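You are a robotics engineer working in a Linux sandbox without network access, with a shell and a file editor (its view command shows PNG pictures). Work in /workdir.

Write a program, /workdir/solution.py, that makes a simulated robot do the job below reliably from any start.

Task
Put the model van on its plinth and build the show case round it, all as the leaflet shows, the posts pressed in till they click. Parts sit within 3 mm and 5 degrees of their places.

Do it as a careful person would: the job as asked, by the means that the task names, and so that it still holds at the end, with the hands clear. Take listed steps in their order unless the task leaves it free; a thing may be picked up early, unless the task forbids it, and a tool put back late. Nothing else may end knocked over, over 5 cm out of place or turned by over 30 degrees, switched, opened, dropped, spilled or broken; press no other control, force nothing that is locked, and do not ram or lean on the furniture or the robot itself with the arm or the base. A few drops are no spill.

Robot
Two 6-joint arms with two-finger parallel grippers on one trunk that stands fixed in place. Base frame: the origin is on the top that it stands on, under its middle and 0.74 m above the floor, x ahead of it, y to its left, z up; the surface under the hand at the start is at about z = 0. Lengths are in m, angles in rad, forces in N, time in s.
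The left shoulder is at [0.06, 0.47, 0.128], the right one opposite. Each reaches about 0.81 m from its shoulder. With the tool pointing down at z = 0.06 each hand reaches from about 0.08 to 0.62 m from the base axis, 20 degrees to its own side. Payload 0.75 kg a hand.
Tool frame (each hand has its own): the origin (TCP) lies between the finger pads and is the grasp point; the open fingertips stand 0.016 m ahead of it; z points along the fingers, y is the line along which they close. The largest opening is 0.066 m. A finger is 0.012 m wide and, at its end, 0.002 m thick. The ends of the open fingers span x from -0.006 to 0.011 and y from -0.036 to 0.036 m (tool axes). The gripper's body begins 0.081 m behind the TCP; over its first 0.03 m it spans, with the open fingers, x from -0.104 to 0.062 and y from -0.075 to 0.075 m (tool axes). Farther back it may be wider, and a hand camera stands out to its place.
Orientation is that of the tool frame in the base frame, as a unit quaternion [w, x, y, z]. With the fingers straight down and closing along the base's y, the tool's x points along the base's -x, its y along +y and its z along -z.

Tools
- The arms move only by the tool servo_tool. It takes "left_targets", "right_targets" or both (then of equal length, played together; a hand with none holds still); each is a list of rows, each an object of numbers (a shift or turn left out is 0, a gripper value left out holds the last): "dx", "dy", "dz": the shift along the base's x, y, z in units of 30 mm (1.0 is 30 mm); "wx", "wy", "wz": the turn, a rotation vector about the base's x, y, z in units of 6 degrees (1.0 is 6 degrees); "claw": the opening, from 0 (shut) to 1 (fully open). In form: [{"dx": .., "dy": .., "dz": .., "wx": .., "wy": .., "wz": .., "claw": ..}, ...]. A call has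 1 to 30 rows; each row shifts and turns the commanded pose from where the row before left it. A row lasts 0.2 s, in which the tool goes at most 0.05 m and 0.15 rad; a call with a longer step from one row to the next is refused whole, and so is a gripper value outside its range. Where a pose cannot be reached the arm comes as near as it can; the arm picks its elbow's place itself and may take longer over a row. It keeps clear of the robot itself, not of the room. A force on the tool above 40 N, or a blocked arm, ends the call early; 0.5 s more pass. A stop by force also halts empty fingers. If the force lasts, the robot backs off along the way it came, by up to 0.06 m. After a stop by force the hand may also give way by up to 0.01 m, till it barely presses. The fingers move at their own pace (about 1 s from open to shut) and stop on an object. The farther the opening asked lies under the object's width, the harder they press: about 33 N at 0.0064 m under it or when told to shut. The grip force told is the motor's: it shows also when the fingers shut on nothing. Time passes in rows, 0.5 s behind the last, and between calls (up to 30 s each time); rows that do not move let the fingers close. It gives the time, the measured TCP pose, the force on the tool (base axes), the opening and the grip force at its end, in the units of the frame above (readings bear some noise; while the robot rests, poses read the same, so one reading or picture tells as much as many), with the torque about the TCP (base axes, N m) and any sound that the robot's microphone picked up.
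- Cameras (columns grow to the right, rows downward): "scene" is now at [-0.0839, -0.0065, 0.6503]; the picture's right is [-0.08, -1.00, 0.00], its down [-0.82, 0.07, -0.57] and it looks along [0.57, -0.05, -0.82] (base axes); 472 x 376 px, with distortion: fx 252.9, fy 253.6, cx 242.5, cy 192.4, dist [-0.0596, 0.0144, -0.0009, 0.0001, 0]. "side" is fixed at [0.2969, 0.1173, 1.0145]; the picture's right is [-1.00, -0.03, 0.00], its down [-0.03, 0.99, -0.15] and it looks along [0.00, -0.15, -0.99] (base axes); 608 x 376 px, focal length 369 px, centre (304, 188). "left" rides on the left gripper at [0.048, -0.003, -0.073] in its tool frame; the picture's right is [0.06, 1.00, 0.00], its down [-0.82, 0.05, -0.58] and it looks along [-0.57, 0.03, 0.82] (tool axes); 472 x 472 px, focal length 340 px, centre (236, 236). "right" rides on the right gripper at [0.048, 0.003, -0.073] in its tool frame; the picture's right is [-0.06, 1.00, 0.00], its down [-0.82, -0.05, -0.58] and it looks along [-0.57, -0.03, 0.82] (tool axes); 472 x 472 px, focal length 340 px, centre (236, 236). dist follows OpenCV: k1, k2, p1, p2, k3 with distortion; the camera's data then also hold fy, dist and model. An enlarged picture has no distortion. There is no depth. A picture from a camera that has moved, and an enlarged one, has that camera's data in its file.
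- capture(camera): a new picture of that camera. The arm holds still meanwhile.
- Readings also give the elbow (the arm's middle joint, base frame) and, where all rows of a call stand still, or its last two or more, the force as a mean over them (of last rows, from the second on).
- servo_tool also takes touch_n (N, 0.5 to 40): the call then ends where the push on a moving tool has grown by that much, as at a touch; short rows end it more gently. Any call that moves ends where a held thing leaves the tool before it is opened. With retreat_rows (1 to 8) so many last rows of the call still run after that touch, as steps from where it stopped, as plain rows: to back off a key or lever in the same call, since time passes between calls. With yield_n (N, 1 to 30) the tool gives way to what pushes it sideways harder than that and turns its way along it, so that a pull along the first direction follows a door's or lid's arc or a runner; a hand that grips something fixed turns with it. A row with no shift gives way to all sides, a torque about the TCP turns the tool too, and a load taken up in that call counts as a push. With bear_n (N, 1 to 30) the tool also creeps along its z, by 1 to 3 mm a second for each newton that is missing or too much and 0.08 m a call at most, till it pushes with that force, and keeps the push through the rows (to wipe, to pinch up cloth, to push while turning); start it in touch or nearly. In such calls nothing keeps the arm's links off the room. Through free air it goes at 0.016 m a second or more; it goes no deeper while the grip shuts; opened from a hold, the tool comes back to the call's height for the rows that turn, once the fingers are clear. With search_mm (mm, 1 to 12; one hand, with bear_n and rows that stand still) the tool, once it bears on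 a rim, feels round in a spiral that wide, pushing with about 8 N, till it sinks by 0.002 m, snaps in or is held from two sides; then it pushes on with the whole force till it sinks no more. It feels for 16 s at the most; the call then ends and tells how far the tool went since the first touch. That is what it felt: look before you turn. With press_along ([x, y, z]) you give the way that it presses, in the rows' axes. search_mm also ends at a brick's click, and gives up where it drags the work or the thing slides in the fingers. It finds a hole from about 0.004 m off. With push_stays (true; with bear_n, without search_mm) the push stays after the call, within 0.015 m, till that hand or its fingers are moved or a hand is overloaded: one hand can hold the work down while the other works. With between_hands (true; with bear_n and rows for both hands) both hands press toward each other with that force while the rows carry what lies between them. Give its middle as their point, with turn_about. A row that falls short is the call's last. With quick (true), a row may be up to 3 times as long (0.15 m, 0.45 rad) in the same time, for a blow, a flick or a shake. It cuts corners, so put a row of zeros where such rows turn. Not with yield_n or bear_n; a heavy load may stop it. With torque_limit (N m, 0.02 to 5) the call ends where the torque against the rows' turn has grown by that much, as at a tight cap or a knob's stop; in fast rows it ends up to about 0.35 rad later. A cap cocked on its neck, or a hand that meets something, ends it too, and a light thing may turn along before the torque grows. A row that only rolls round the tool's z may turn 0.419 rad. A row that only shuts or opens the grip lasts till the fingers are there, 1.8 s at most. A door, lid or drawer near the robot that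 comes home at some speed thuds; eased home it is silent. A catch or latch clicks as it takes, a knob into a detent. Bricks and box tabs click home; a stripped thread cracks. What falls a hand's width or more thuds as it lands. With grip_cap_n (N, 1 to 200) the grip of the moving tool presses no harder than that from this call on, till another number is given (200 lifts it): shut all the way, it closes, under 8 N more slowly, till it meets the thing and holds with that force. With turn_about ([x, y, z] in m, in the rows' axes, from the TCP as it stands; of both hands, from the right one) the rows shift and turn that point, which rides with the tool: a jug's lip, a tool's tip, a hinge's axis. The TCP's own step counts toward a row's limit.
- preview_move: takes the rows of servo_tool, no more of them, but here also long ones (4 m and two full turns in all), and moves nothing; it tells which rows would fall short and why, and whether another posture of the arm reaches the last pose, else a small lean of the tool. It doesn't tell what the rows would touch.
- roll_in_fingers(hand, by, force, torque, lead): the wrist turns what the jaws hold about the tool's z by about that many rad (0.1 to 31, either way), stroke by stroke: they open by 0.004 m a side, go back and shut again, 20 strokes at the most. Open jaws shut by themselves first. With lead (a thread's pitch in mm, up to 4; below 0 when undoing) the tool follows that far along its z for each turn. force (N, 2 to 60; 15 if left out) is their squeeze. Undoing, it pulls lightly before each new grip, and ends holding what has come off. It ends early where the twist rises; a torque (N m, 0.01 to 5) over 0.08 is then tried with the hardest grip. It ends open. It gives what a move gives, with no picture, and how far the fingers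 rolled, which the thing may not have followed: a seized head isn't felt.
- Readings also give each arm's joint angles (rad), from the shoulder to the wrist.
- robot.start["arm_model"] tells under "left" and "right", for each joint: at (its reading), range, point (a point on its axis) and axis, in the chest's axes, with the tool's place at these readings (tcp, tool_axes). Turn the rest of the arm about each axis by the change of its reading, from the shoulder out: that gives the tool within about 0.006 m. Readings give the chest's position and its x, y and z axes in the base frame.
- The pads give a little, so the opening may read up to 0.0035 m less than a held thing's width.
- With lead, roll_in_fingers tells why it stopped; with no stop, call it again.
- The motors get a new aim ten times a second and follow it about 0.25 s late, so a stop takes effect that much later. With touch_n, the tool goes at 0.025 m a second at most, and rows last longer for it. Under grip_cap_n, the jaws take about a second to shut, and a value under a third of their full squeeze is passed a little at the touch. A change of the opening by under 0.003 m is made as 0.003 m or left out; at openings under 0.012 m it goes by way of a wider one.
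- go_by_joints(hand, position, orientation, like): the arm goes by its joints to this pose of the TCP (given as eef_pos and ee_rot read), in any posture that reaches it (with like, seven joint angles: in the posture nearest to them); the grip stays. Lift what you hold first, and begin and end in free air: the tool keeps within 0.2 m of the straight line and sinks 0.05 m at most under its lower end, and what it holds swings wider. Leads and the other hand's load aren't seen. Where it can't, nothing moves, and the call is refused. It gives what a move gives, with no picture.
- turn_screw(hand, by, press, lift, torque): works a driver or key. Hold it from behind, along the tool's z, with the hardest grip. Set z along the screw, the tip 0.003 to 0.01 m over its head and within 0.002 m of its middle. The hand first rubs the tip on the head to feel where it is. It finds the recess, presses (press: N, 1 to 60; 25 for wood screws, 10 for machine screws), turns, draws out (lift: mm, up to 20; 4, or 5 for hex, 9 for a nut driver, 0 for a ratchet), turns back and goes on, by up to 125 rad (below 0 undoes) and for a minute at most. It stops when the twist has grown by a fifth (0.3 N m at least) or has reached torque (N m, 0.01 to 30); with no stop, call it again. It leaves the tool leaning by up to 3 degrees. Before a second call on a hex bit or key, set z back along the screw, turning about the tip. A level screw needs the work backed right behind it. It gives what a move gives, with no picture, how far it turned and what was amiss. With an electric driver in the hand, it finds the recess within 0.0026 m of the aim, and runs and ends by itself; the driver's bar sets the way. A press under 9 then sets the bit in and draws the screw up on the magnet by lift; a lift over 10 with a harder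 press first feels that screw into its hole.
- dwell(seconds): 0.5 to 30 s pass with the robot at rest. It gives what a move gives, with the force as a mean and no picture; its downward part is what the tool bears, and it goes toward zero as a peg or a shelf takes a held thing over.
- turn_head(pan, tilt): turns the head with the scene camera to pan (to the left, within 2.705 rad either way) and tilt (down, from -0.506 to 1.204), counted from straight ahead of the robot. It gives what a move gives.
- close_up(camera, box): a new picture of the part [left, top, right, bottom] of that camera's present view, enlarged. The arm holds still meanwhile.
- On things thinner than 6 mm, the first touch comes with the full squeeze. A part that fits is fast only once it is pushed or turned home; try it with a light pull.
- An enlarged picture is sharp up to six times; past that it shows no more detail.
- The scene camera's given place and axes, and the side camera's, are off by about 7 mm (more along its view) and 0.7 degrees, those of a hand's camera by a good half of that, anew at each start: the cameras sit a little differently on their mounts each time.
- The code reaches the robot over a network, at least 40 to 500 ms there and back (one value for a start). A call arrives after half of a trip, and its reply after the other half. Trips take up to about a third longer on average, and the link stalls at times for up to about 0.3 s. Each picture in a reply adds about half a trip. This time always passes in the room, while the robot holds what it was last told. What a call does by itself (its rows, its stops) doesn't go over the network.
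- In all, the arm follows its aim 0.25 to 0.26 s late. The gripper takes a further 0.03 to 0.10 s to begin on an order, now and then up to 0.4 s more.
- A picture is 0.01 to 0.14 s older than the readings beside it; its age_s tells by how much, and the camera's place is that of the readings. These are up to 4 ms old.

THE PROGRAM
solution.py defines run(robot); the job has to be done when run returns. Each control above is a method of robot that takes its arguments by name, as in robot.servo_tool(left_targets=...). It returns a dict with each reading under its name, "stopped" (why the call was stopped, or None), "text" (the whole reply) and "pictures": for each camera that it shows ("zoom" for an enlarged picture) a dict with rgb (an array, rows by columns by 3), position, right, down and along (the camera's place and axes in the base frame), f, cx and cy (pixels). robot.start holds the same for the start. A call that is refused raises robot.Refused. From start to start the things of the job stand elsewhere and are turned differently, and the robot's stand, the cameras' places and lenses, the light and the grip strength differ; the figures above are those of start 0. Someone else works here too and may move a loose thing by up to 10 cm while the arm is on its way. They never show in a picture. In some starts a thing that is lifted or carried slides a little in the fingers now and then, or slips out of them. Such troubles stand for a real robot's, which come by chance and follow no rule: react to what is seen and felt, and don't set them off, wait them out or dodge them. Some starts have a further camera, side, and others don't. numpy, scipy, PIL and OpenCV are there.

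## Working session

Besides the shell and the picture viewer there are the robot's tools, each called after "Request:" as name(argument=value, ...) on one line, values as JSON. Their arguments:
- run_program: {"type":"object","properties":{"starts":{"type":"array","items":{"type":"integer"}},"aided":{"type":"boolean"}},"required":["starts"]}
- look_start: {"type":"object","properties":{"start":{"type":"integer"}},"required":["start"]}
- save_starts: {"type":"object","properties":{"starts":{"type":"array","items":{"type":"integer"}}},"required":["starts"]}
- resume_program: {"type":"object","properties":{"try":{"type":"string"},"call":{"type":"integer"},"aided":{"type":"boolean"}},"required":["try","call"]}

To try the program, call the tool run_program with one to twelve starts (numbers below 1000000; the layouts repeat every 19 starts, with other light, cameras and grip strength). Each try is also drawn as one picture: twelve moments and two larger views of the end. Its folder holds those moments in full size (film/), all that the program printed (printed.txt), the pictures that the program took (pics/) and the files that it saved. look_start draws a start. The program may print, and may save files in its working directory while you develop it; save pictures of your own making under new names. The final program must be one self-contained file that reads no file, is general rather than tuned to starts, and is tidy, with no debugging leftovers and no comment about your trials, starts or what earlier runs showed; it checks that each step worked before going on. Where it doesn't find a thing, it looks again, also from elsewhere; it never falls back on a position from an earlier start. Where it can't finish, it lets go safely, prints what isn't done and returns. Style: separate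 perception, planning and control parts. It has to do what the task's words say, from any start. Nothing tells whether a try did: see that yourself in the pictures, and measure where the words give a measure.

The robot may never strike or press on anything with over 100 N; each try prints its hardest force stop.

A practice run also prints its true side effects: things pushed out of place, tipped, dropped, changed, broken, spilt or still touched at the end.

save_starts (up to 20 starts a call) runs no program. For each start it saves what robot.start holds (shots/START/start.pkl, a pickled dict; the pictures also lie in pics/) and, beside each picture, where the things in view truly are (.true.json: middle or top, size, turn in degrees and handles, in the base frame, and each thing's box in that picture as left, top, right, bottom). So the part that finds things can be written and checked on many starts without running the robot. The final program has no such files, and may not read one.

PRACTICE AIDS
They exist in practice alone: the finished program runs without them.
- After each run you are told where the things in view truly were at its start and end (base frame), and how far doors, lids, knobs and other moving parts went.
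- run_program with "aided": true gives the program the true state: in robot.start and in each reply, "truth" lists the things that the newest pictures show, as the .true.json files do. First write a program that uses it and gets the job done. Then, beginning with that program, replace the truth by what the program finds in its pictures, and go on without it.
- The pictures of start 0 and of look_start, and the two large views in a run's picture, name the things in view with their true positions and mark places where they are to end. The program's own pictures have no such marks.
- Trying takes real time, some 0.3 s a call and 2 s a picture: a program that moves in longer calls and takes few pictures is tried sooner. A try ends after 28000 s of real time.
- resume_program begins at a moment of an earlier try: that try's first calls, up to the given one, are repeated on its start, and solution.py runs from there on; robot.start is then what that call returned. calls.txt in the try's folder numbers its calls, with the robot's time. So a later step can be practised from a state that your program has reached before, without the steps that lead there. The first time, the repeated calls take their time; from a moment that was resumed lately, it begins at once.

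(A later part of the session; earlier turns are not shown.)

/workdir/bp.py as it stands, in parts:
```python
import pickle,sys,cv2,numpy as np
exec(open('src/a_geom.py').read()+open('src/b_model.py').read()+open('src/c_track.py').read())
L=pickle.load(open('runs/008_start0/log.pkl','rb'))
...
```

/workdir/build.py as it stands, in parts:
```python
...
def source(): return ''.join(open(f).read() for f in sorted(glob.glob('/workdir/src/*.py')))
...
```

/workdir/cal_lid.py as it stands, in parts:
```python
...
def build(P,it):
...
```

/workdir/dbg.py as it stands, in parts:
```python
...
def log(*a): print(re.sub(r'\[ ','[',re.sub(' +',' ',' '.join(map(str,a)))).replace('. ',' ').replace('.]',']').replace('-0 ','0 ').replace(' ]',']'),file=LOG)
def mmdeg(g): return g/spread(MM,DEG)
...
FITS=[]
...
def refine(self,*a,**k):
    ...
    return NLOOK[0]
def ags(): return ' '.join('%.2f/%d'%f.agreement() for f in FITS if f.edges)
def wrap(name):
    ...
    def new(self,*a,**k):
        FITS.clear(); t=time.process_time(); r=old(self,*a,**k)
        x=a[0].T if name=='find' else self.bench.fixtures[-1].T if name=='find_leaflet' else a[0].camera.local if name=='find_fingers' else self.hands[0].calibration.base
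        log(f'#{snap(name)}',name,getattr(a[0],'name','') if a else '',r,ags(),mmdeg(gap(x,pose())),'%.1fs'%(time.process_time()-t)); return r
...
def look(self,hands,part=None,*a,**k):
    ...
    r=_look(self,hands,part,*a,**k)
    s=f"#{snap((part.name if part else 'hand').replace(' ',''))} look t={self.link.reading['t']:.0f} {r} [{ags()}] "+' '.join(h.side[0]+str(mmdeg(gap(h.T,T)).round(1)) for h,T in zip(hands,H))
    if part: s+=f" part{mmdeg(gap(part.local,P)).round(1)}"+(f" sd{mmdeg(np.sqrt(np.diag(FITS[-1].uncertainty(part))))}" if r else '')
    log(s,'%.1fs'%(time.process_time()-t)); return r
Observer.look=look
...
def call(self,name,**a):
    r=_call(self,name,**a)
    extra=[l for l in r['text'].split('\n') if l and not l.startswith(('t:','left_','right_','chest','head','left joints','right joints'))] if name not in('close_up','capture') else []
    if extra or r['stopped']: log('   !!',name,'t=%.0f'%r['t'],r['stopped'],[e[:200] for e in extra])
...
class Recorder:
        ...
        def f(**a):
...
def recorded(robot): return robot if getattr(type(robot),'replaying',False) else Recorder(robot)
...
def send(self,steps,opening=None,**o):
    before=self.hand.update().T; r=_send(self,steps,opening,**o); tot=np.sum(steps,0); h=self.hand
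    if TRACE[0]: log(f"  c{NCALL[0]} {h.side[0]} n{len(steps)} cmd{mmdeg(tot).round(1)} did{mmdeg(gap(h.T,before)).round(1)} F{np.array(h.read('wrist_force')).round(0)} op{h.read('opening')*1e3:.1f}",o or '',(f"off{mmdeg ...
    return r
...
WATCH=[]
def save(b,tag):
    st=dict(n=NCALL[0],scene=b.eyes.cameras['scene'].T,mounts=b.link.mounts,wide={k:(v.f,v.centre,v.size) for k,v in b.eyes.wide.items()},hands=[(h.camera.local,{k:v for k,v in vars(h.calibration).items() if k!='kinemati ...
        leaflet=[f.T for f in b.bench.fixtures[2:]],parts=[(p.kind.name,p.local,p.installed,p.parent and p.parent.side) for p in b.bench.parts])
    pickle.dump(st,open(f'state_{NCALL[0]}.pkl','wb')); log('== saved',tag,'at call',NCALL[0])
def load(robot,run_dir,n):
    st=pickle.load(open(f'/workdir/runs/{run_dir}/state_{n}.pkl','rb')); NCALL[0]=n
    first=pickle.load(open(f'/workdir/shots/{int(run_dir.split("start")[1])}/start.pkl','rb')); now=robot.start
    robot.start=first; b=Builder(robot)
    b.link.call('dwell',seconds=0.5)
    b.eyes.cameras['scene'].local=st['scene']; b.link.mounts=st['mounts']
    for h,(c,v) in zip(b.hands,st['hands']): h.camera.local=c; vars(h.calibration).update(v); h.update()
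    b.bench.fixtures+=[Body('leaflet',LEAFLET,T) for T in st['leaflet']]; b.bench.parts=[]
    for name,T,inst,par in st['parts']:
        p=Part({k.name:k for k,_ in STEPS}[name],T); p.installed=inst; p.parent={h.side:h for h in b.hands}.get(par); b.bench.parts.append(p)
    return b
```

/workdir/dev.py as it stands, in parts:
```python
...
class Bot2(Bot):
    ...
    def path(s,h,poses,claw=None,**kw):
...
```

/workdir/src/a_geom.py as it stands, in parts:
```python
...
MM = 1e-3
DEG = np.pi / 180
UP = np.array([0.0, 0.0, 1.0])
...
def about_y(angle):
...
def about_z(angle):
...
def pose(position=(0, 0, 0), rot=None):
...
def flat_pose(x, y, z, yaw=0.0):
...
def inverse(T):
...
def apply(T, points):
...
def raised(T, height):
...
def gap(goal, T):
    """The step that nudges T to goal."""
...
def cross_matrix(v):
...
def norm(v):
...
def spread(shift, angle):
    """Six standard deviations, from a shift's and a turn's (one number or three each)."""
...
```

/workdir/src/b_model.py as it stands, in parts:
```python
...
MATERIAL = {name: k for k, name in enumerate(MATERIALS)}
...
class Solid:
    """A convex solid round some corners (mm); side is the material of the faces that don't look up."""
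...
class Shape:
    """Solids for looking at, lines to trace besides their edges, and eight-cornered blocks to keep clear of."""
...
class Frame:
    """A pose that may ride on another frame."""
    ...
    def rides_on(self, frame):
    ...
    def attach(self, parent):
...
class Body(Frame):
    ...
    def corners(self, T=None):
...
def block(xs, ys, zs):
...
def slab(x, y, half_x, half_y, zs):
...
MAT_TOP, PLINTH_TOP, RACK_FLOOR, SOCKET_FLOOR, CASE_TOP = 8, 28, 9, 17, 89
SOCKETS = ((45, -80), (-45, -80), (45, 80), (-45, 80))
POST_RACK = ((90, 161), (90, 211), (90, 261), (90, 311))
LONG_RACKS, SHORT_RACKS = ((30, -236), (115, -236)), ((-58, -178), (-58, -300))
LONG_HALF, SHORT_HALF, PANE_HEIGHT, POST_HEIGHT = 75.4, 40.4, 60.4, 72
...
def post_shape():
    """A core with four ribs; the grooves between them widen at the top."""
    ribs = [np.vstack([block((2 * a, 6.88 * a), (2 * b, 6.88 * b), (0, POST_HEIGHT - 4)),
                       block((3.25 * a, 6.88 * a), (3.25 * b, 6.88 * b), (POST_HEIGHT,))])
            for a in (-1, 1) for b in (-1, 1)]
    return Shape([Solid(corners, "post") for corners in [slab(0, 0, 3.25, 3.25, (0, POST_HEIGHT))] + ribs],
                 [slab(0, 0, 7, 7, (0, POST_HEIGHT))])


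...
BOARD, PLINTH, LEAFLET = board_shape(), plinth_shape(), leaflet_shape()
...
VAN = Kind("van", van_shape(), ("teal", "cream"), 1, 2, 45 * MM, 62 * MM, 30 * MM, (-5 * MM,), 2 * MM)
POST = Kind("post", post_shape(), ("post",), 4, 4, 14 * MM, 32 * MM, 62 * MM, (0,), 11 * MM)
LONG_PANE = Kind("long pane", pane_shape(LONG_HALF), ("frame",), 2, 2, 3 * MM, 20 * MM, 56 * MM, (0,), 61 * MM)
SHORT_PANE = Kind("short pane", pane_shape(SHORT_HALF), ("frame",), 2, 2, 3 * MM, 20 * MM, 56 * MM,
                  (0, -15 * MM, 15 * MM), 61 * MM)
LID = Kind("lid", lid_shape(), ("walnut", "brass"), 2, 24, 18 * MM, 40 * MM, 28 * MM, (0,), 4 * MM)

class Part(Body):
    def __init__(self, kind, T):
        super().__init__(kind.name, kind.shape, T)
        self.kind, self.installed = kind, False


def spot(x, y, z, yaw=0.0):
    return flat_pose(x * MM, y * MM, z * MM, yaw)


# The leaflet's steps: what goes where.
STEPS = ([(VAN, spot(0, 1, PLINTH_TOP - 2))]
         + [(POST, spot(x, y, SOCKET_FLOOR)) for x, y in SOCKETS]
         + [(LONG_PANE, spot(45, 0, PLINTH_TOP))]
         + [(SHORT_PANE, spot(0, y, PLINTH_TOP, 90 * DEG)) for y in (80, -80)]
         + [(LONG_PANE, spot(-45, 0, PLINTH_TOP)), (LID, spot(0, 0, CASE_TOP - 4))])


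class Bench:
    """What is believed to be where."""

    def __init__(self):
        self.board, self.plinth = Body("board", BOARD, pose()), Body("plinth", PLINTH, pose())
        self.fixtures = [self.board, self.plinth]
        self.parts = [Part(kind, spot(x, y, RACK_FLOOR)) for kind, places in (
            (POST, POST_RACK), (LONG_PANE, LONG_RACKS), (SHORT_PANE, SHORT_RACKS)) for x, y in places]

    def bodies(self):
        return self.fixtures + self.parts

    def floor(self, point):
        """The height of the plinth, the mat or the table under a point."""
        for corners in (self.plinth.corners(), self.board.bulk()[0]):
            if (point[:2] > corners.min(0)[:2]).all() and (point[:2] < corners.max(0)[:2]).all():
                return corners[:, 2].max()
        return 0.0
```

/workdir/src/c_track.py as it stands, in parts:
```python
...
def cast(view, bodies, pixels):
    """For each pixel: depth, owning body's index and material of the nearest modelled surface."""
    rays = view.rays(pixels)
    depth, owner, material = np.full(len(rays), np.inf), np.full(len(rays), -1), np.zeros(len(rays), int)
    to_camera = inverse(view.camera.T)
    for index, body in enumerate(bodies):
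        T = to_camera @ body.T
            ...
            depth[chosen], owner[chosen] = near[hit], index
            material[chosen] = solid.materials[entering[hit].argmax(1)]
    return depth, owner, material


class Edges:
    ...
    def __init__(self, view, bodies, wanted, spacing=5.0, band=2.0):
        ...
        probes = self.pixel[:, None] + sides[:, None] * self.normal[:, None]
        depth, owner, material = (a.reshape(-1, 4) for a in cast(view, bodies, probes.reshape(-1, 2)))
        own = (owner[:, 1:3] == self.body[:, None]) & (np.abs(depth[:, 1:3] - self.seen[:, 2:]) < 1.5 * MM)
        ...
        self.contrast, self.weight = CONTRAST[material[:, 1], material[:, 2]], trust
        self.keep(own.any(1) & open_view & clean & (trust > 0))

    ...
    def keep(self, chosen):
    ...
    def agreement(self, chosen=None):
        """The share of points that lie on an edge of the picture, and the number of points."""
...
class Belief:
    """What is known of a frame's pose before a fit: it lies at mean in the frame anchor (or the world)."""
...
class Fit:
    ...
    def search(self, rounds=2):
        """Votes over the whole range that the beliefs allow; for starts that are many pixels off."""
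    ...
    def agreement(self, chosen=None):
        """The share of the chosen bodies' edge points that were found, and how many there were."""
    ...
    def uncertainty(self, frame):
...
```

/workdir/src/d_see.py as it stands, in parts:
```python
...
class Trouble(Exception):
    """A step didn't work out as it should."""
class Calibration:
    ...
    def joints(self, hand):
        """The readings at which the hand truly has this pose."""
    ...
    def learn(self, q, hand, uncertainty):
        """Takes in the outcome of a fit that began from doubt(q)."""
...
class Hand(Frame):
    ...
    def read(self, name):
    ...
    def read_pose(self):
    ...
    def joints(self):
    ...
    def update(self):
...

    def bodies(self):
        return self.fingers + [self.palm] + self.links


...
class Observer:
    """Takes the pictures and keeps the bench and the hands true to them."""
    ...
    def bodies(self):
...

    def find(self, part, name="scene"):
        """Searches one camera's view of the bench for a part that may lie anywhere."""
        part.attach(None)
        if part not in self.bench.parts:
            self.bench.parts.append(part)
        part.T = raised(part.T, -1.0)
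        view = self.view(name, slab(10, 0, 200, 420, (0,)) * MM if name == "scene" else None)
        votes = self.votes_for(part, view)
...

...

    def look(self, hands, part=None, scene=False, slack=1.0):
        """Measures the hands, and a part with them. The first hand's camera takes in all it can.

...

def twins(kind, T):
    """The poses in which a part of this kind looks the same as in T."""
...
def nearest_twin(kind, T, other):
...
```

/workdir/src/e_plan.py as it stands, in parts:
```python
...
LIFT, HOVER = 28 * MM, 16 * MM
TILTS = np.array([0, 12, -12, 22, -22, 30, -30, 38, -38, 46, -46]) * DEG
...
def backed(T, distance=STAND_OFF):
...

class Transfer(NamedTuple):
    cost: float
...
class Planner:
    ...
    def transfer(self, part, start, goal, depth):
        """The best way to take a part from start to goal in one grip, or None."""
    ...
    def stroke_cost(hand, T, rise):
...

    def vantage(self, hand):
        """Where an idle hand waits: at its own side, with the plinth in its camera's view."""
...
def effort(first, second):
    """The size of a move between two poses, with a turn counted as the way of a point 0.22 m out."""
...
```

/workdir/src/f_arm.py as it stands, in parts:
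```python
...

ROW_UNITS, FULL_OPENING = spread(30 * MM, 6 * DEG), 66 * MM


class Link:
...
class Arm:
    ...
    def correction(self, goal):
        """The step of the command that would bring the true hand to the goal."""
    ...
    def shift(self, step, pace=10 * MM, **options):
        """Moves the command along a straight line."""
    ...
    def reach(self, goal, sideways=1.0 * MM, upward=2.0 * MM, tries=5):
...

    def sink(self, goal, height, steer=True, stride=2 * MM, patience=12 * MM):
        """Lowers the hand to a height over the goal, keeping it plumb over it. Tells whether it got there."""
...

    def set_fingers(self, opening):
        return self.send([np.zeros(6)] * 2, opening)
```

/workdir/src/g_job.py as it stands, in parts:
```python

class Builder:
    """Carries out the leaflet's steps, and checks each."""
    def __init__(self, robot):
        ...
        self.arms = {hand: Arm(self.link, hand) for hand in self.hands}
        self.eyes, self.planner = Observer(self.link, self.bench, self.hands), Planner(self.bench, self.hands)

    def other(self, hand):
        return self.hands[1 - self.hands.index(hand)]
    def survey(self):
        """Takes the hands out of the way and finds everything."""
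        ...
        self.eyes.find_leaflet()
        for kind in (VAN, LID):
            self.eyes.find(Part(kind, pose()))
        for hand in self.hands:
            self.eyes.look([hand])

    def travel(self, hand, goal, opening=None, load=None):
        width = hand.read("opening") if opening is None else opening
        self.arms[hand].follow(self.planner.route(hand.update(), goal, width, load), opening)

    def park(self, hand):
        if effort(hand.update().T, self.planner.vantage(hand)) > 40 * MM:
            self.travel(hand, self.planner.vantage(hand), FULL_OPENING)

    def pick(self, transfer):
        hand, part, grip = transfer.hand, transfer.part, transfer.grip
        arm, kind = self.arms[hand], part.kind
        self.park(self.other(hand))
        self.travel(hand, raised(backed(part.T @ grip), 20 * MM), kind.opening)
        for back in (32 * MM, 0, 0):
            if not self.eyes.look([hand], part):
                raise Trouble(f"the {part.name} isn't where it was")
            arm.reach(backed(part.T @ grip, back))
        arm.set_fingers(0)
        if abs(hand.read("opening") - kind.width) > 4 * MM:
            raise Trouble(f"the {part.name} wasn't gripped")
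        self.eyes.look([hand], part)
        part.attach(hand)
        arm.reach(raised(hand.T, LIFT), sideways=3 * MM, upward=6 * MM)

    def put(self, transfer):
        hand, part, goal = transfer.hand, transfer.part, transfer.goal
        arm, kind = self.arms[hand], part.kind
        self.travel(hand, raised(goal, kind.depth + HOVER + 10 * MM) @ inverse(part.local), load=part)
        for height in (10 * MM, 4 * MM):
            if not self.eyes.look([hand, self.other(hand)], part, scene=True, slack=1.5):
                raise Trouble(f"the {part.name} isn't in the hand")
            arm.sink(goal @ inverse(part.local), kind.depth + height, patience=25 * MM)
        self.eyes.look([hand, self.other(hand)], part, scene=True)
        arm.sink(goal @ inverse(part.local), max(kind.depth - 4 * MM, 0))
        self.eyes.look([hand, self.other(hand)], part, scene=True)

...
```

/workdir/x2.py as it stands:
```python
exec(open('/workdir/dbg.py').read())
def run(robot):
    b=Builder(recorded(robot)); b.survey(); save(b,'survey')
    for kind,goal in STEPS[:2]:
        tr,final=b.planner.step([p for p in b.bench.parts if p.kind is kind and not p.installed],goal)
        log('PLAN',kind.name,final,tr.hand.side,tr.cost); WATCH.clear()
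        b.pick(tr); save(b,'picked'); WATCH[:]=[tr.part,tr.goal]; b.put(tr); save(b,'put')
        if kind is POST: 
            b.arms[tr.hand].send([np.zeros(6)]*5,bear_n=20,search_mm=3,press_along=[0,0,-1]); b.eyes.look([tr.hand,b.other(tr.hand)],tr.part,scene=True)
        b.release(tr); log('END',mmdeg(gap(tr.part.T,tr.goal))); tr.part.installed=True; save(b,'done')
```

```bash
cd /workdir && python - <<'E'
p='src/b_model.py'; s=open(p).read()
s=s.replace('''    """A core with four ribs; the grooves between them widen at the top."""
    ribs = [np.vstack([block((2 * a, 6.88 * a), (2 * b, 6.88 * b), (0, POST_HEIGHT - 4)),''','''    """A foot, and on it a core with four ribs; the grooves between them widen at the top."""
    ribs = [np.vstack([block((2 * a, 6.88 * a), (2 * b, 6.88 * b), (11, POST_HEIGHT - 4)),''')
s=s.replace('''    return Shape([Solid(corners, "post") for corners in [slab(0, 0, 3.25, 3.25, (0, POST_HEIGHT))] + ribs],
                 [slab(0, 0, 7, 7, (0, POST_HEIGHT))])''','''    trunk = [slab(0, 0, 6.88, 6.88, (0, 11)), slab(0, 0, 3.25, 3.25, (11, POST_HEIGHT))]
    return Shape([Solid(corners, "post") for corners in trunk + ribs], [slab(0, 0, 7, 7, (0, POST_HEIGHT))])''')
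open(p,'w').write(s)

p='src/c_track.py'; s=open(p).read()
s=s.replace('''    """For each pixel: depth, owning body's index and material of the nearest modelled surface."""''','''    """For each pixel, of the nearest modelled surface: depth, body's index, material and how squarely it's seen."""''')
s=s.replace('''    to_camera = inverse(view.camera.T)
    for index''','''    facing, to_camera = np.ones(len(rays)), inverse(view.camera.T)
    for index''')
s=s.replace('''            material[chosen] = solid.materials[entering[hit].argmax(1)]
    return depth, owner, material''','''            face = entering[hit].argmax(1)
            material[chosen], facing[chosen] = solid.materials[face], -slope[hit, face]
    return depth, owner, material, facing''')
s=s.replace('''        depth, owner, material = (a.reshape''','''        depth, owner, material, facing = (a.reshape''')
s=s.replace('''        self.keep(own.any(1) & open_view & clean & (trust > 0))''','''        mirroring = ((material == MATERIAL["post"]) & (facing < 0.25)).any(1)
        self.keep(own.any(1) & open_view & clean & ~mirroring & (trust > 0))''')
open(p,'w').write(s)

p='src/d_see.py'; s=open(p).read()
a=s.index('    def look(self'); b=s.index('def twins(')
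s=s[:a]+'''    def look(self, hands, part=None, scene=False):
        """Measures the hands, a part with them, and with the scene camera the plinth too.

        The first hand's camera takes in all it can. Returns whether the part was seen near its believed place.
        """
        plinth = self.bench.plinth
        focus = plinth.corners() if part is None else np.vstack([part.corners(), part.corners() - (0, 0, 25 * MM)])
        views = [self.view(hand.side, focus if k else None, 22 * MM) for k, hand in enumerate(hands)]
        views += [self.view("scene", np.vstack([focus, plinth.corners()]))] if scene else []
        for hand in self.hands:
            hand.update()
        marks = [body for body in self.bench.bodies() if body is not part and body.name != "leaflet"
                 and (body in self.bench.fixtures or body.installed or body.kind not in (VAN, LID))]
        beliefs = [hand.belief() for hand in hands]
        for view, belief in zip(list(views), beliefs):
            share, count = self.fit([view], marks, [belief]).search().refine().agreement()
            if share < POOR_FIT and count > 20:
                belief.frame.update()
                views.remove(view)
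        if scene:
            sliding = np.array([1, 1, 0.05, 0.05, 0.05, 1])
            riders = [body for body in marks if body.rides_on(plinth)]
            beliefs += self.follow(views[-1:], riders, lambda slack: Belief(plinth, slack * sliding * spread(0.2 * MM, 0.1 * DEG)))
        found = self.follow(views, [part], lambda slack: part_belief(part, slack)) if part else []
        if views and beliefs + found:
            fit = self.fit(views, marks + [part] * len(found), beliefs + found).refine((3, 2))
            seen_at = part.T if part else None
            for hand in hands:
                hand.calibration.learn(hand.joints(), hand.T, fit.uncertainty(hand))
                hand.update()
            if found:
                part.T = seen_at
        return bool(found)

    def follow(self, views, bodies, believe):
        """Fits a thing where it was, and again as if it had moved. Returns the belief that holds, if any."""
        outcomes = []
        for slack, margin in ((1, 0.0), (4, 0.03), (14, 0.06)):
            belief = believe(slack)
            before, fit = belief.frame.local, self.fit(views, bodies, [belief])
            share, count = (fit.refine((4, 3, 2)) if slack == 1 else fit.search().refine()).agreement()
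            if share > POOR_FIT and count > 15:
                outcomes.append((share - margin, belief, belief.frame.local))
            belief.frame.local = before
            if share > 0.94:
                break
        if not outcomes:
            return []
        _, belief, belief.frame.local = max(outcomes, key=lambda outcome: outcome[0])
        return [belief]


GOOD_FIT, POOR_FIT = 0.6, 0.45


def part_belief(part, slack):
    """How far a part may be off: in the fingers it slides and turns mostly in the pads' plane."""
    if not isinstance(part.parent, Hand):
        return Belief(part, slack * spread(0.4 * MM, 0.4 * DEG), part.parent)
    about_pads = np.eye(6)
    about_pads[:3, 3:] = -cross_matrix(part.local[:3, 3])
    across = min(slack, 2.5)
    root = about_pads * spread(np.array([slack, 0.5 * across, slack]) * 0.4 * MM,
                               np.array([0.6 * across, slack, across]) * 0.5 * DEG)
    return Belief(part, root @ root.T, part.parent)


'''+s[b:]
s=s.replace('''        _, belief, belief.frame.local = max(outcomes, key=lambda outcome: outcome[0])
        return [belief]''','''        _, belief, best = max(outcomes, key=lambda outcome: outcome[0])
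        belief.frame.local = best
        return [belief]''')
open(p,'w').write(s)

p='src/f_arm.py'; s=open(p).read()
a=s.index('    def sink(self'); b=s.index('    def set_fingers')
s=s[:a]+'''    def sink(self, goal, height, gain=0.8, stride=2 * MM, patience=10 * MM):
        """Lowers the hand to a height over the goal, keeping it plumb over it. Tells whether it got there.

        Where something holds it up, the strain that has built up is taken back.
        """
        strain = np.zeros(6)
        while (above := self.hand.T[2, 3] - goal[2, 3]) > height:
            if -strain[2] > patience:
                self.shift(-strain)
                return False
            down = min(max(stride, (above - height) / 3), 8 * MM)
            before, plumb = self.hand.read_pose(), self.correction(raised(self.hand.T, -down))
            steering = gain if -strain[2] < 4 * MM else 0
            step = plumb + steering * (self.correction(raised(goal, above - down)) - plumb)
            self.shift(step)
            strain += step - gap(self.hand.read_pose(), before)
            if strain[2] > 0 or above - (self.hand.T[2, 3] - goal[2, 3]) > 0.7 * down:
                strain[:] = 0
        return True

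    def lean(self, point, force):
        """The step of the command that makes a point of the hand push straight down with more force."""
        wrench = np.r_[-UP, np.cross(self.hand.read_pose()[:3, :3] @ point, -UP)] * force
        jacobian = self.hand.kinematics.jacobian(self.hand.joints())
        return jacobian @ (jacobian.T @ wrench / JOINT_STIFFNESS)

'''+s[b:]
s=s.replace('''ROW_UNITS, FULL_OPENING = spread(30 * MM, 6 * DEG), 66 * MM
''','''ROW_UNITS, FULL_OPENING = spread(30 * MM, 6 * DEG), 66 * MM
JOINT_STIFFNESS = np.array([55, 340, 280, 14, 55, 10])     # N m / rad
''')
open(p,'w').write(s)

p='src/e_plan.py'; s=open(p).read()
s=s.replace('''    def vantage(self, hand):''','''    def press(self, post):
        """The hand, and its pose, whose shut fingertips bear best on the post's top."""
        top, options = apply(post.T, (0, 0, POST_HEIGHT * MM)), []
        for hand, yaw, tilt in itertools.product(self.hands, range(0, 360, 45), TILTS[:5]):
            T = pose(top, about_z(yaw * DEG) @ about_y(np.pi + tilt)) @ pose(-fingertip(tilt))
            options.append((self.stroke_cost(hand, T, LIFT) + (tilt / (15 * DEG)) ** 2, hand, T))
        cost, hand, T = min(options, key=lambda option: option[0])
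        return (hand, T) if cost < np.inf else (None, None)

    def vantage(self, hand):''')
s=s.replace('''class Transfer(NamedTuple):''','''def fingertip(tilt):
    """The lowest point of the shut fingers, in the hand's frame."""
    return np.array([2.9 - 4.5 * np.sign(tilt), 0, 14.4]) * MM


class Transfer(NamedTuple):''')
open(p,'w').write(s)

p='src/g_job.py'; s=open(p).read()
s=s[:s.index('    def pick(self')]+'''    def inspect(self, hand, part):
        """Looks at a part near the plinth with all cameras."""
        if not self.eyes.look([hand, self.other(hand)], part, scene=True):
            raise Trouble(f"the {part.name} is lost from sight")

    def pick(self, transfer):
        hand, part, grip = transfer.hand, transfer.part, transfer.grip
        arm, kind = self.arms[hand], part.kind

        def sight():
            if not self.eyes.look([hand], part):
                raise Trouble(f"the {part.name} isn't where it was")

        self.park(self.other(hand))
        self.travel(hand, raised(backed(part.T @ grip), 15 * MM), kind.opening)
        sight()
        arm.reach(raised(part.T @ grip, 36 * MM), sideways=2 * MM, upward=6 * MM)
        sight()
        arm.sink(part.T @ grip, 1 * MM, patience=16 * MM)
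        arm.set_fingers(0)
        if abs(hand.read("opening") - kind.width) > 4 * MM:
            raise Trouble(f"the {part.name} wasn't gripped")
        sight()
        part.attach(hand)
        arm.reach(raised(hand.T, LIFT), sideways=5 * MM, upward=8 * MM)

    def put(self, hand, part, goal):
        arm, depth = self.arms[hand], part.kind.depth

        def seat():
            return goal.T @ inverse(part.local)

        self.travel(hand, raised(seat(), depth + HOVER), load=part)
        for _ in range(5):
            self.inspect(hand, part)
            arm.sink(seat(), depth + 6 * MM, patience=25 * MM)
            self.inspect(hand, part)
            if arm.sink(seat(), depth - min(depth / 2, 3 * MM)):
                break
            arm.reach(raised(hand.T, HOVER), sideways=5 * MM, upward=5 * MM)
        else:
            raise Trouble(f"the {part.name} won't go in")
        arm.sink(seat(), -6 * MM, gain=0.4, stride=3 * MM)
        self.inspect(hand, part)

    def release(self, hand, part):
        arm = self.arms[hand]
        part.attach(self.bench.plinth)
        arm.set_fingers(part.kind.opening)
        arm.reach(raised(hand.T, 40 * MM), sideways=5 * MM, upward=8 * MM)
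        self.inspect(hand, part)

    def press(self, post):
        hand, T = self.planner.press(post)
        arm = self.arms[hand]
        self.park(self.other(hand))
        self.travel(hand, raised(T, 30 * MM), 0)
        for height in (8 * MM, -8 * MM):
            self.inspect(hand, post)
            arm.sink(T, height, patience=25 * MM if height > 0 else 8 * MM)
        self.inspect(hand, post)
        tip, pushed = apply(inverse(T), apply(post.T, (0, 0, POST_HEIGHT * MM))), np.zeros(6)
        for _ in range(16):
            step = arm.lean(tip, 3)
            reply = arm.shift(step)
            pushed += step
            if reply["stopped"] or "snap" in reply["text"]:
                break
        if not reply["stopped"]:
            arm.shift(-pushed)
        arm.reach(raised(hand.T, 25 * MM), sideways=5 * MM, upward=8 * MM)
        self.inspect(hand, post)
'''
open(p,'w').write(s)
s=open('dbg.py').read()
s=s.replace("gap(WATCH[0].T,WATCH[1])","gap(WATCH[0].T,WATCH[1].T)")
s=s.replace("parts=[(p.kind.name,p.local,p.installed,p.parent and p.parent.side)","plinth=b.bench.plinth.T,parts=[(p.kind.name,p.local,p.installed,p.parent and getattr(p.parent,'side','plinth'))")
s=s.replace("p.parent={h.side:h for h in b.hands}.get(par)","p.parent={'plinth':b.bench.plinth,**{h.side:h for h in b.hands}}.get(par)").replace("b.bench.parts=[]","b.bench.parts=[]; b.bench.plinth.local=st['plinth']")
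s=s.replace('''+' '.join(h.side[0]+str(mmdeg(gap(h.T,T)).round(1)) for h,T in zip(hands,H))''','''+' '.join(h.side[0]+str(mmdeg(gap(h.T,T)).round(1)) for h,T in zip(hands[:1],H))+(f" pl{mmdeg(gap(self.bench.plinth.T,pose()))[[0,1,5]].round(1)}" if k.get('scene') else '')''')
s=s.replace('''+(f" sd{mmdeg(np.sqrt(np.diag(FITS[-1].uncertainty(part))))}" if r else '')''','''+(f" off{mmdeg(gap(WATCH[0].T,WATCH[1].T)).round(1)}" if WATCH else '')''')
s=s.replace("    log(s,'%.1fs'%(time.process_time()-t)); return r","    log(s); return r")
s=s.replace("'left joints','right joints'))]","'left joints','right joints','stops so far','stopped in'))]")
s=s.replace("'%.2f/%d'%f.agreement()","('%.2f/%d'%f.agreement()).lstrip('0')")
open('dbg.py','w').write(s)
open('x2.py','w').write('''exec(open('/workdir/dbg.py').read())
def run(robot):
    b=Builder(recorded(robot)); b.survey(); save(b,'survey'); steps(b,0)
def steps(b,first):
    for k,(kind,spot_) in list(enumerate(STEPS))[first:]:
        if k==5:
            for p in b.bench.parts:
                if p.kind is POST: log('PRESS'); WATCH[:]=[p,Frame(p.local,p.parent)]; b.press(p); log('END',mmdeg(gap(p.local,pose()))); save(b,'pressed')
        final=False
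        while not final:
            tr,final=b.planner.step([p for p in b.bench.parts if p.kind is kind and not p.installed],b.bench.plinth.T@spot_)
            log('PLAN',k,kind.name,final,tr.hand.side,round(tr.cost,1),(tr.goal@tr.grip)[:3,2]); WATCH.clear(); goal=Frame(tr.goal); goal.attach(b.bench.plinth)
            b.pick(tr); save(b,'picked'); WATCH[:]=[tr.part,goal]; b.put(tr.hand,tr.part,goal); save(b,'put')
            b.release(tr.hand,tr.part); log('END',mmdeg(gap(tr.part.T,goal.T))); tr.part.installed=final; save(b,'done')
''')
E
python build.py x2.py; python - <<'E'
import sys; sys.path.insert(0,'/workdir'); import build
exec(build.source())
for t in(0.3,-0.3):
    R=about_y(np.pi+t); print(t,[(R@np.array([x,0,14.4]))[2] for x in(-2,7.9)],fingertip(t))
E
```

```text
1529 lines
0.3 [np.float64(-14.347885856731407), np.float64(-11.422235810784148)] [-0.0016  0.      0.0144]
-0.3 [np.float64(-13.165805030086048), np.float64(-16.09145507603331)] [0.0074 0.     0.0144]
```

Request:
run_program(starts=[6])

```text
start 6: the program crashed; ended at 29 s after 20 calls; force stops 0; side effects: none; picture: runs/017_start6/film.png
truly, at the start (base frame, m): model van middle [0.46, -0.07, 0.032], turned -87.0 degrees; long pane middle [0.368, -0.306, 0.04], turned -90.0 degrees; short pane middle [0.28, -0.248, 0.04], turned -90.0 degrees; long pane middle [0.453, -0.306, 0.04], turned -90.0 degrees; short pane middle [0.28, -0.37, 0.04], turned -90.0 degrees; case lid middle [0.248, 0.199, 0.023], turned 140.0 degrees; corner post middle [0.428, 0.241, 0.045], turned -90.0 degrees; corner post middle [0.428, 0.191, 0.045], turned -90.0 degrees; corner post middle [0.428, 0.141, 0.045], turned -90.0 degrees; corner post middle [0.428, 0.091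, 0.045], turned -90.0 degrees; model plinth middle [0.338, -0.07, 0.018], turned -90.0 degrees; case board middle [0.358, -0.07, 0.011], turned -90.0 degrees; case leaflet middle [0.626, -0.068, 0.133], turned -90.0 degrees; orange t-shirt middle [0.531, -0.552, 0.044], its own corners (two of the hem, then the upper outer ends) [[0.523, -0.458, 0.003], [0.549, -0.562, 0.002], [0.402, -0.471, 0.012], [0.59, -0.483, 0.001]], the middle of its top edge [0.499, -0.662, 0.005], 12% lying open; polishing cloth middle [0.315, 0.457, 0.019], its own corners [[0.46, 0.417, 0.001], [0.338, 0.406, 0.001], [0.221, 0.558, 0.018], [0.314, 0.419, 0.042]], 23% lying open
truly, at the end (base frame, m): model van middle [0.441, -0.146, 0.032], turned -87.0 degrees; long pane middle [0.368, -0.306, 0.04], turned -90.0 degrees; short pane middle [0.28, -0.248, 0.04], turned -90.0 degrees; long pane middle [0.453, -0.306, 0.04], turned -90.0 degrees; short pane middle [0.28, -0.37, 0.04], turned -90.0 degrees; case lid middle [0.248, 0.199, 0.023], turned 140.0 degrees; corner post middle [0.428, 0.241, 0.045], turned -90.0 degrees; corner post middle [0.428, 0.191, 0.045], turned -90.0 degrees; corner post middle [0.428, 0.141, 0.045], turned -90.0 degrees; corner post middle [0.428, 0.091, 0.045], turned -90.0 degrees; case board middle [0.358, -0.07, 0.011], turned -90.0 degrees; model plinth middle [0.338, -0.07, 0.018], turned -90.0 degrees; case leaflet middle [0.626, -0.068, 0.133], turned -90.0 degrees; polishing cloth middle [0.315, 0.457, 0.019], its own corners [[0.46, 0.417, 0.001], [0.338, 0.406, 0.001], [0.221, 0.558, 0.018], [0.314, 0.419, 0.042]], 23% lying open
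Traceback (most recent call last):
  File "solution.py", line 1517, in run
    b=Builder(recorded(robot)); b.survey(); save(b,'survey'); steps(b,0)
                                                              ~~~~~^^^^^
  File "solution.py", line 1527, in steps
    b.pick(tr); save(b,'picked'); WATCH[:]=[tr.part,goal]; b.put(tr.hand,tr.part,goal); save(b,'put')
    ~~~~~~^^^^
  File "solution.py", line 1456, in pick
    sight()
    ~~~~~^^
  File "solution.py", line 1452, in sight
    raise Trouble(f"the {part.name} isn't where it was")
<run_path>.Trouble: the van isn't where it was
```

```bash
cd /workdir && python - <<'E'
p='src/b_model.py'; s=open(p).read()
a=s.index('class Part(Body):'); b=s.index('    def bodies(self):')
s=s[:a]+'''class Part(Body):
    def __init__(self, kind, T):
        super().__init__(kind.name, kind.shape, T)
        self.kind, self.installed = kind, False


def spot(x, y, z, yaw=0.0):
    return flat_pose(x * MM, y * MM, z * MM, yaw)


class Place(Frame):
    """Where the leaflet wants a part, on the plinth."""

    def __init__(self, name, kind, T, plinth):
        super().__init__(T, plinth)
        self.name, self.kind, self.part = name, kind, None


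CORNERS = ("back right", "front right", "back left", "front left")
LEAFLET_ORDER = ([("van", VAN, spot(0, 1, PLINTH_TOP - 2))]
                 + [(f"{corner} post", POST, spot(x, y, SOCKET_FLOOR)) for corner, (x, y) in zip(CORNERS, SOCKETS)]
                 + [("back pane", LONG_PANE, spot(45, 0, PLINTH_TOP)),
                    ("left pane", SHORT_PANE, spot(0, 80, PLINTH_TOP, 90 * DEG)),
                    ("right pane", SHORT_PANE, spot(0, -80, PLINTH_TOP, 90 * DEG)),
                    ("front pane", LONG_PANE, spot(-45, 0, PLINTH_TOP)),
                    ("lid", LID, spot(0, 0, CASE_TOP - 4))])


class Bench:
    """What is believed to be where."""

    def __init__(self):
        self.board, self.plinth = Body("board", BOARD, pose()), Body("plinth", PLINTH, pose())
        self.fixtures = [self.board, self.plinth]
        self.parts = [Part(kind, spot(x, y, RACK_FLOOR)) for kind, places in (
            (POST, POST_RACK), (LONG_PANE, LONG_RACKS), (SHORT_PANE, SHORT_RACKS)) for x, y in places]
        self.places = [Place(*step, self.plinth) for step in LEAFLET_ORDER]

    def loose(self, kind):
        return [part for part in self.parts if part.kind is kind and not part.installed]

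'''+s[b:]
open(p,'w').write(s)

p='src/d_see.py'; s=open(p).read()
s=s.replace('''    def find(self, part, name="scene"):
        """Searches one camera's view of the bench for a part that may lie anywhere."""
        part.attach(None)
        if part not in self.bench.parts:
            self.bench.parts.append(part)
        part.T = raised(part.T, -1.0)
        view =''','''    def confirm(self, part, name="scene"):
        """Whether one camera sees a part near where it was."""
        return bool(self.follow([self.view(name, part.corners(), 25 * MM)], [part], lambda slack: part_belief(part, slack)))

    def find(self, kind, name="scene"):
        """Searches one camera's view of the bench for a part that may lie anywhere."""
        part = Part(kind, pose())
        self.bench.parts.append(part)
        view =''')
open(p,'w').write(s)

p='src/g_job.py'; s=open(p).read()
s=s.replace('''        for kind in (VAN, LID):
            self.eyes.find(Part(kind, pose()))
        for hand in self.hands:
            self.eyes.look([hand])
''','''        for kind in (VAN, LID):
            self.eyes.find(kind)
        for hand in self.hands:
            self.eyes.look([hand])

    def build(self):
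        for kind, places in itertools.groupby(self.bench.places, key=lambda place: place.kind.name):
            places = list(places)
            for place in places:
                self.persist(self.install, place)
            if kind == POST.name:
                for place in places:
                    self.persist(self.press, place)

    def persist(self, action, place):
        """Tries a step until it tells that it's done."""
        for _ in range(ATTEMPTS):
            try:
                if action(place):
                    return
            except Trouble as trouble:
                print(f"{place.name}: {trouble}")
                self.recover()
        raise Trouble(f"the {place.name} couldn't be set")

    def install(self, place):
        if place.part:
            return True
        if not self.bench.loose(place.kind):
            self.search(place.kind)
        transfer, final = self.planner.step(self.bench.loose(place.kind), place.T)
        if transfer is None:
            raise Trouble("no hand can bring it to its place")
        hand, part, goal = transfer.hand, transfer.part, Frame(transfer.goal)
        goal.attach(self.bench.plinth if final else None)
        self.doubtful = part
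        self.pick(transfer)
        self.put(hand, part, goal)
        self.release(hand, part)
        if final and sits(part, place, 4 * MM if place.kind is POST else 2 * MM):
            part.attach(self.bench.plinth)
            part.installed, place.part = True, part
        self.doubtful = None
        return part.installed

    def search(self, kind):
        if not any(self.eyes.find(kind, name) for name in ("scene", "left", "right")):
            raise Trouble(f"no {kind.name} is in sight")

    def recover(self):
        """Clears the view, and looks again for the part that was being handled."""
        part, self.doubtful = self.doubtful, None
        for hand, arm in self.arms.items():
            if effort(hand.update().T, self.planner.vantage(hand)) > 40 * MM:
                arm.set_fingers(max(hand.read("opening"), part.kind.opening if part else 0))
                arm.reach(raised(hand.T, 40 * MM), sideways=5 * MM, upward=8 * MM)
                self.park(hand)
                self.eyes.look([hand])
        if part:
            part.attach(None)
            if not self.eyes.confirm(part):
                self.bench.parts.remove(part)
                self.eyes.find(part.kind)
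''')
s=s.replace('''        self.eyes, self.planner = Observer(self.link, self.bench, self.hands), Planner(self.bench, self.hands)
''','''        self.eyes, self.planner = Observer(self.link, self.bench, self.hands), Planner(self.bench, self.hands)
        self.doubtful = None
''')
s=s.replace('''class Builder:''','''ATTEMPTS = 6


def sits(part, place, proud):
    """Whether a part is in its place, or at most so much above it."""
    miss = gap(nearest_twin(part.kind, part.T, place.T), place.T)
    return norm(miss[:2]) < 2.5 * MM and abs(miss[2]) < proud and norm(miss[3:]) < 3.5 * DEG


class Builder:''')
s=s.replace("        part.attach(self.bench.plinth)\n        arm.set_fingers","        part.attach(None)\n        arm.set_fingers")
s=s.replace('''    def press(self, post):
''','''    def press(self, place):
        post = place.part
''')
s+='''        return "snap" in reply["text"]


def run(robot):
    builder = Builder(robot)
    builder.survey()
    builder.build()
'''
open(p,'w').write(s)
s=open('dbg.py').read()
s=s[:s.index('def save(b,tag):')]+'''def save(b,tag):
    st=dict(n=NCALL[0],scene=b.eyes.cameras['scene'].T,mounts=b.link.mounts,hands=[(h.camera.local,{k:v for k,v in vars(h.calibration).items() if k!='kinematics'}) for h in b.hands],
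        leaflet=[f.T for f in b.bench.fixtures[2:]],plinth=b.bench.plinth.T,places=[p.part and b.bench.parts.index(p.part) for p in b.bench.places],extra=[{k:v for k,v in vars(p).items() if isinstance(v,bool)} for p in b.bench.places],
        parts=[(p.kind.name,p.local,p.installed,p.parent and getattr(p.parent,'side','plinth')) for p in b.bench.parts])
    pickle.dump(st,open(f'state_{NCALL[0]}.pkl','wb')); log('== saved',tag,'at call',NCALL[0])
def load(robot,run_dir,n):
    st=pickle.load(open(f'/workdir/runs/{run_dir}/state_{n}.pkl','rb')); NCALL[0]=n
    robot.start=pickle.load(open(f'/workdir/runs/{run_dir}/rec.pkl','rb')); b=Builder(robot)
    robot.f.seek(0); robot.f.truncate(); pickle.dump(robot.start,robot.f)
    b.link.call('dwell',seconds=0.5)
    b.eyes.cameras['scene'].local=st['scene']; b.link.mounts=st['mounts']
    for h,(c,v) in zip(b.hands,st['hands']): h.camera.local=c; vars(h.calibration).update(v); h.update()
    b.bench.fixtures+=[Body('leaflet',LEAFLET,T) for T in st['leaflet']]; b.bench.parts=[]; b.bench.plinth.local=st['plinth']
    for name,T,inst,par in st['parts']:
        p=Part({k.name:k for _,k,_ in LEAFLET_ORDER}[name],T); p.installed=inst; p.parent={'plinth':b.bench.plinth,**{h.side:h for h in b.hands}}.get(par); b.bench.parts.append(p)
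    for p,k,e in zip(b.bench.places,st['places'],st['extra']): p.part=None if k is None else b.bench.parts[k]; vars(p).update(e)
    return b
def hook(name,before=None,after=None):
    old=getattr(Builder,name)
    def new(self,*a,**k):
        if before: before(self,*a,**k)
        try: r=old(self,*a,**k)
        except Trouble as e: log('TROUBLE in',name,e); raise
        if after: after(self,r,*a,**k)
        return r
    setattr(Builder,name,new)
def _pick(b,tr): WATCH.clear(); log('PICK',tr.part.name,tr.hand.side,'cost %.1f'%tr.cost,'from',(tr.part.T[:3,3]*1e3).round(),'toolz',(tr.goal@tr.grip)[:3,2])
def _put(b,h,part,goal,*a,**k): WATCH[:]=[part,goal]; save(b,'picked')
def _press(b,place): WATCH[:]=[place.part,Frame(nearest_twin(POST,place.T,place.part.T))]; log('PRESS',place.name)
def _end(b,r,place):
    if WATCH: log('END',place.name,r,mmdeg(gap(WATCH[0].T,WATCH[1].T)).round(1)); WATCH.clear(); save(b,'done')
hook('survey',after=lambda b,r:save(b,'survey')); hook('pick',_pick); hook('put',_put); hook('install',after=_end); hook('press',_press,_end); hook('recover',lambda b:(WATCH.clear(),log('RECOVER')))
_run=run
def run(robot): _run(recorded(robot))
'''
s=s.replace("x=a[0].T if name=='find' else","x=(self.bench.parts[-1].T if r else pose()) if name=='find' else")
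open('dbg.py','w').write(s)
open('x2.py','w').write("exec(open('/workdir/dbg.py').read())\n")
E
python build.py x2.py; python replay.py runs/017_start6; tail -5 rp/o.txt
```

```text
1609 lines
van: the van isn't where it was
record ends
 c0 r n20 cmd[129.8 292.3 -147.7 -27.5 -3.1 5.2] did[127.1 292.8 -149.9 -28.1 -1 3.5] F[-5 -5 2] op62.1 
#9 look t=28 False [.94/136 .00/158 .08/159 .30/166 .94/135] r[-1.1 -4.5 -3.2 -0.5 0.3 0.5] part[0 0 0 0 0 0]
TROUBLE in pick the van isn't where it was
TROUBLE in install the van isn't where it was
RECOVER
```

Request:
run_program(starts=[6])

```text
start 6: the program crashed; ended at 301 s after 247 calls; force stops 0; side effects: none; picture: runs/018_start6/film.png
truly, at the start (base frame, m): model van middle [0.46, -0.07, 0.032], turned -87.0 degrees; long pane middle [0.368, -0.306, 0.04], turned -90.0 degrees; short pane middle [0.28, -0.248, 0.04], turned -90.0 degrees; long pane middle [0.453, -0.306, 0.04], turned -90.0 degrees; short pane middle [0.28, -0.37, 0.04], turned -90.0 degrees; case lid middle [0.248, 0.199, 0.023], turned 140.0 degrees; corner post middle [0.428, 0.241, 0.045], turned -90.0 degrees; corner post middle [0.428, 0.191, 0.045], turned -90.0 degrees; corner post middle [0.428, 0.141, 0.045], turned -90.0 degrees; corner post middle [0.428, 0.091, 0.045], turned -90.0 degrees; model plinth middle [0.338, -0.07, 0.018], turned -90.0 degrees; case board middle [0.358, -0.07, 0.011], turned -90.0 degrees; case leaflet middle [0.626, -0.068, 0.133], turned -90.0 degrees; orange t-shirt middle [0.531, -0.552, 0.044], its own corners (two of the hem, then the upper outer ends) [[0.523, -0.458, 0.003], [0.549, -0.562, 0.002], [0.402, -0.471, 0.012], [0.59, -0.483, 0.001]], the middle of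 its top edge [0.499, -0.662, 0.005], 12% lying open; polishing cloth middle [0.315, 0.457, 0.019], its own corners [[0.46, 0.417, 0.001], [0.338, 0.406, 0.001], [0.221, 0.558, 0.018], [0.314, 0.419, 0.042]], 23% lying open
truly, at the end (base frame, m): model van middle [0.339, -0.07, 0.049], turned -90.0 degrees; long pane middle [0.368, -0.306, 0.04], turned -90.0 degrees; short pane middle [0.28, -0.248, 0.04], turned -90.0 degrees; long pane middle [0.453, -0.306, 0.04], turned -90.0 degrees; short pane middle [0.28, -0.37, 0.04], turned -90.0 degrees; case lid middle [0.248, 0.199, 0.023], turned 140.0 degrees; corner post middle [0.428, 0.241, 0.045], turned -90.0 degrees; corner post middle [0.428, 0.191, 0.045], turned -90.0 degrees; corner post middle [0.428, 0.141, 0.045], turned -90.0 degrees; corner post middle [0.383, -0.15, 0.055], turned -90.0 degrees; polishing cloth middle [0.315, 0.457, 0.019], its own corners [[0.46, 0.417, 0.001], [0.338, 0.406, 0.001], [0.221, 0.558, 0.018], [0.314, 0.419, 0.042]], 23% lying open; orange t-shirt middle [0.531, -0.552, 0.044], its own corners (two of the hem, then the upper outer ends) [[0.523, -0.458, 0.003], [0.549, -0.562, 0.002], [0.402, -0.471, 0.012], [0.59, -0.483, 0.001]], the middle of its top edge [0.499, -0.662, 0.005], 12% lying open
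front right post: the post isn't where it was
front right post: the post isn't where it was
front right post: the post isn't where it was
front right post: the post isn't where it was
front right post: the post isn't where it was
front right post: the post isn't where it was
Traceback (most recent call last):
  File "<string>", line 101, in run
  File "solution.py", line 1605, in run
    builder.build()
    ~~~~~~~~~~~~~^^
  File "solution.py", line 1463, in build
    self.persist(self.install, place)
    ~~~~~~~~~~~~^^^^^^^^^^^^^^^^^^^^^
  File "solution.py", line 1477, in persist
    raise Trouble(f"the {place.name} couldn't be set")
<run_path>.Trouble: the front right post couldn't be set
```

```bash
cd /workdir && grep -v '^ c' runs/018_start6/o.txt | cut -c1-230 | sed -n '9,50p'
```

```text
== saved survey at call 17
PICK van right cost 0.3 from [123 1 8] toolz [0 0.21 -0.98]
#9 look t=28 True [.93/137 .98/163 .95/299] r[-1.2 -4.4 -3.5 -0.6 0.3 0.7] part[-1.1 0.4 0.6 -1.4 -0.1 0.1]
#10 look t=30 True [.94/138 .99/178 .97/316] r[-0.1 -0.9 -0.9 -0.1 0 -0.1] part[-0.3 0.1 -0.1 -0.1 0.2 -0.1]
#11 look t=41 True [.96/107 .89/154 .90/152 .90/153 .92/260] r[0.2 -0.9 -0.4 0 -0.2 -0.1] part[-0.1 -0.1 0.3 0.3 0.1 0.3]
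== saved picked at call 35
#12 look t=48 True [1.00/132 .93/609 .98/150 .80/635 .80/632 .80/632 .88/1530] r[-0.1 -0.4 -0.8 0.1 0 0] pl[-0.2 0 0] part[0 -0.1 -0.4 0.1 -1.2 0.2] off[3.7 2.3 43.8 2.8 -2.4 -0.3]
#13 look t=60 True [.99/178 .93/398 .98/182 .84/703 .80/700 .80/700 .90/1459] r[0.4 -0.5 -0.2 0.1 -0.1 -0.1] pl[-0.2 0 0] part[0.1 0.2 0.3 -0.3 0 -0.1] off[0.3 0.5 5.7 0.2 0.3 0]
#14 look t=70 True [1.00/165 .94/364 .98/172 .83/686 .82/687 .82/687 .90/1387] r[0.1 -0.3 -0.1 0 -0.1 -0.1] pl[-0.1 0.1 0] part[-0.2 0 -0.6 -0.4 0.3 0.1] off[1.1 0.1 0.3 0.2 0 -0.1]
#15 look t=79 True [1.00/329 .94/451 .99/182 .88/700 .88/704 .88/704 .92/1666] r[0.5 -0.6 0.2 0 -0.1 -0.1] pl[0 0.1 0] part[0 0 0 0 0 -0] off[1.1 0.1 0.3 0.1 0 -0.1]
END van True [1.1 0.1 0.3 0.1 0 -0.1]
== saved done at call 67
PICK post right cost 2.9 from [90 161 9] toolz [0 0.72 -0.69]
#16 look t=85 True [1.00/154 1.00/46 1.00/200] r[0.8 1.3 0.6 0.1 -0.2 0.1] part[0 -0.1 0.1 0.1 -0.1 0]
#17 look t=88 True [.99/162 1.00/66 1.00/227] r[-0.2 0.4 0 0.1 0 -0.1] part[0 -0.3 0.3 0.2 0 -0.1]
#18 look t=99 True [1.00/115 .93/80 .93/80 .92/84 .97/191] r[0.2 0 0.4 0 -0.1 -0.1] part[0.4 0 0 0.1 0.3 0]
== saved picked at call 85
#19 look t=106 True [.81/226 .96/835 .95/481 .99/154 .94/1776] r[-0.2 0.4 0 0.1 0.1 -0.2] pl[0 0.1 0] part[-1.4 -0.1 0.6 0 -1.1 -0.1] off[-0.1 8.2 48.8 2.7 -0.7 0.4]
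#20 look t=117 True [.82/154 .88/914 .94/527 .97/143 .90/1728] r[0.1 -1.2 -0.7 0 0 0] pl[0 0 -0] part[-0.8 0 0 0 -0.3 0.1] off[1.6 0.4 15.2 0.4 -0.4 -0.3]
#21 look t=129 True [.85/138 .93/878 .95/528 .82/119 .98/131 .92/1666] r[0.3 -0.4 0.1 -0.1 0 0] pl[0.1 0.2 0] part[3.9 1.2 -3.1 -1.3 5.9 0.6] off[0.4 -0.7 2.4 -4.4 1.4 -0.1]
#22 look t=136 True [.85/268 .92/982 .94/525 .40/156 .99/149 .92/1923] r[0 0.3 0.5 0 0 -0.1] pl[0.2 0.2 0.1] part[-0.1 0.3 0.1 4.6 -1.6 -0.1] off[0.2 -0.5 2.5 0.1 -0.2 -0.3]
END back right post True [0.2 -0.5 2.5 0.1 -0.2 -0.3]
== saved done at call 120
PICK post left cost 2.3 from [90 211 9] toolz [0 -0.62 -0.79]
#23 look t=147 True [.93/195 1.00/62 .95/256] l[3 -0.7 1.8 -0.3 0.1 -0.1] part[0 0 0.2 -0.1 0 0]
#24 look t=149 True [.93/144 1.00/71 .95/215] l[0 -1 -0.2 0 0 0] part[0 0.2 0.6 -0.3 0 -0.1]
#25 look t=160 False [.93/177 .50/12 1.00/2 .93/178] l[-0.4 -1.3 -1 0.1 0.2 0.1] part[0 0 0 0 0 0]
TROUBLE in pick the post isn't where it was
TROUBLE in install the post isn't where it was
RECOVER
#26 look t=168 False [.98/394 .98/394] l[0.5 -0.1 0 0 -0.1 0]
PICK post left cost 2.2 from [90 211 10] toolz [0 -0.62 -0.79]
#27 look t=173 True [.93/186 1.00/38 .94/224] l[-0.3 -0.3 0.2 0 -0.1 -0.1] part[-0.4 0.2 -0.1 -0.1 0.3 -0.2]
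#28 look t=175 True [.93/147 1.00/76 .96/223] l[0 -0.8 -0.1 -0.1 0 0] part[0.2 0.1 0.4 -0.2 -0.1 -0.1]
#29 look t=186 False [.94/190 1.00/8 .94/190] l[-0.5 -0.6 -0.8 0 0.2 -0.1] part[0 0 0 0 0 0]
TROUBLE in pick the post isn't where it was
TROUBLE in install the post isn't where it was
RECOVER
#30 look t=195 False [.98/394 .98/394] l[0 -0.3 0.2 -0.1 -0.1 0]
PICK post left cost 2.2 from [90 211 10] toolz [0 -0.62 -0.79]
#31 look t=199 True [.92/190 1.00/38 .93/227] l[-0.2 0.2 -0.1 0 -0.2 0] part[0 0.2 -0.3 -0.2 0.1 0.2]
#32 look t=201 True [.93/143 1.00/73 .96/216] l[0.2 -0.4 -0.3 0 0 0] part[0.1 0.1 0.3 -0.2 0.1 0.2]
```

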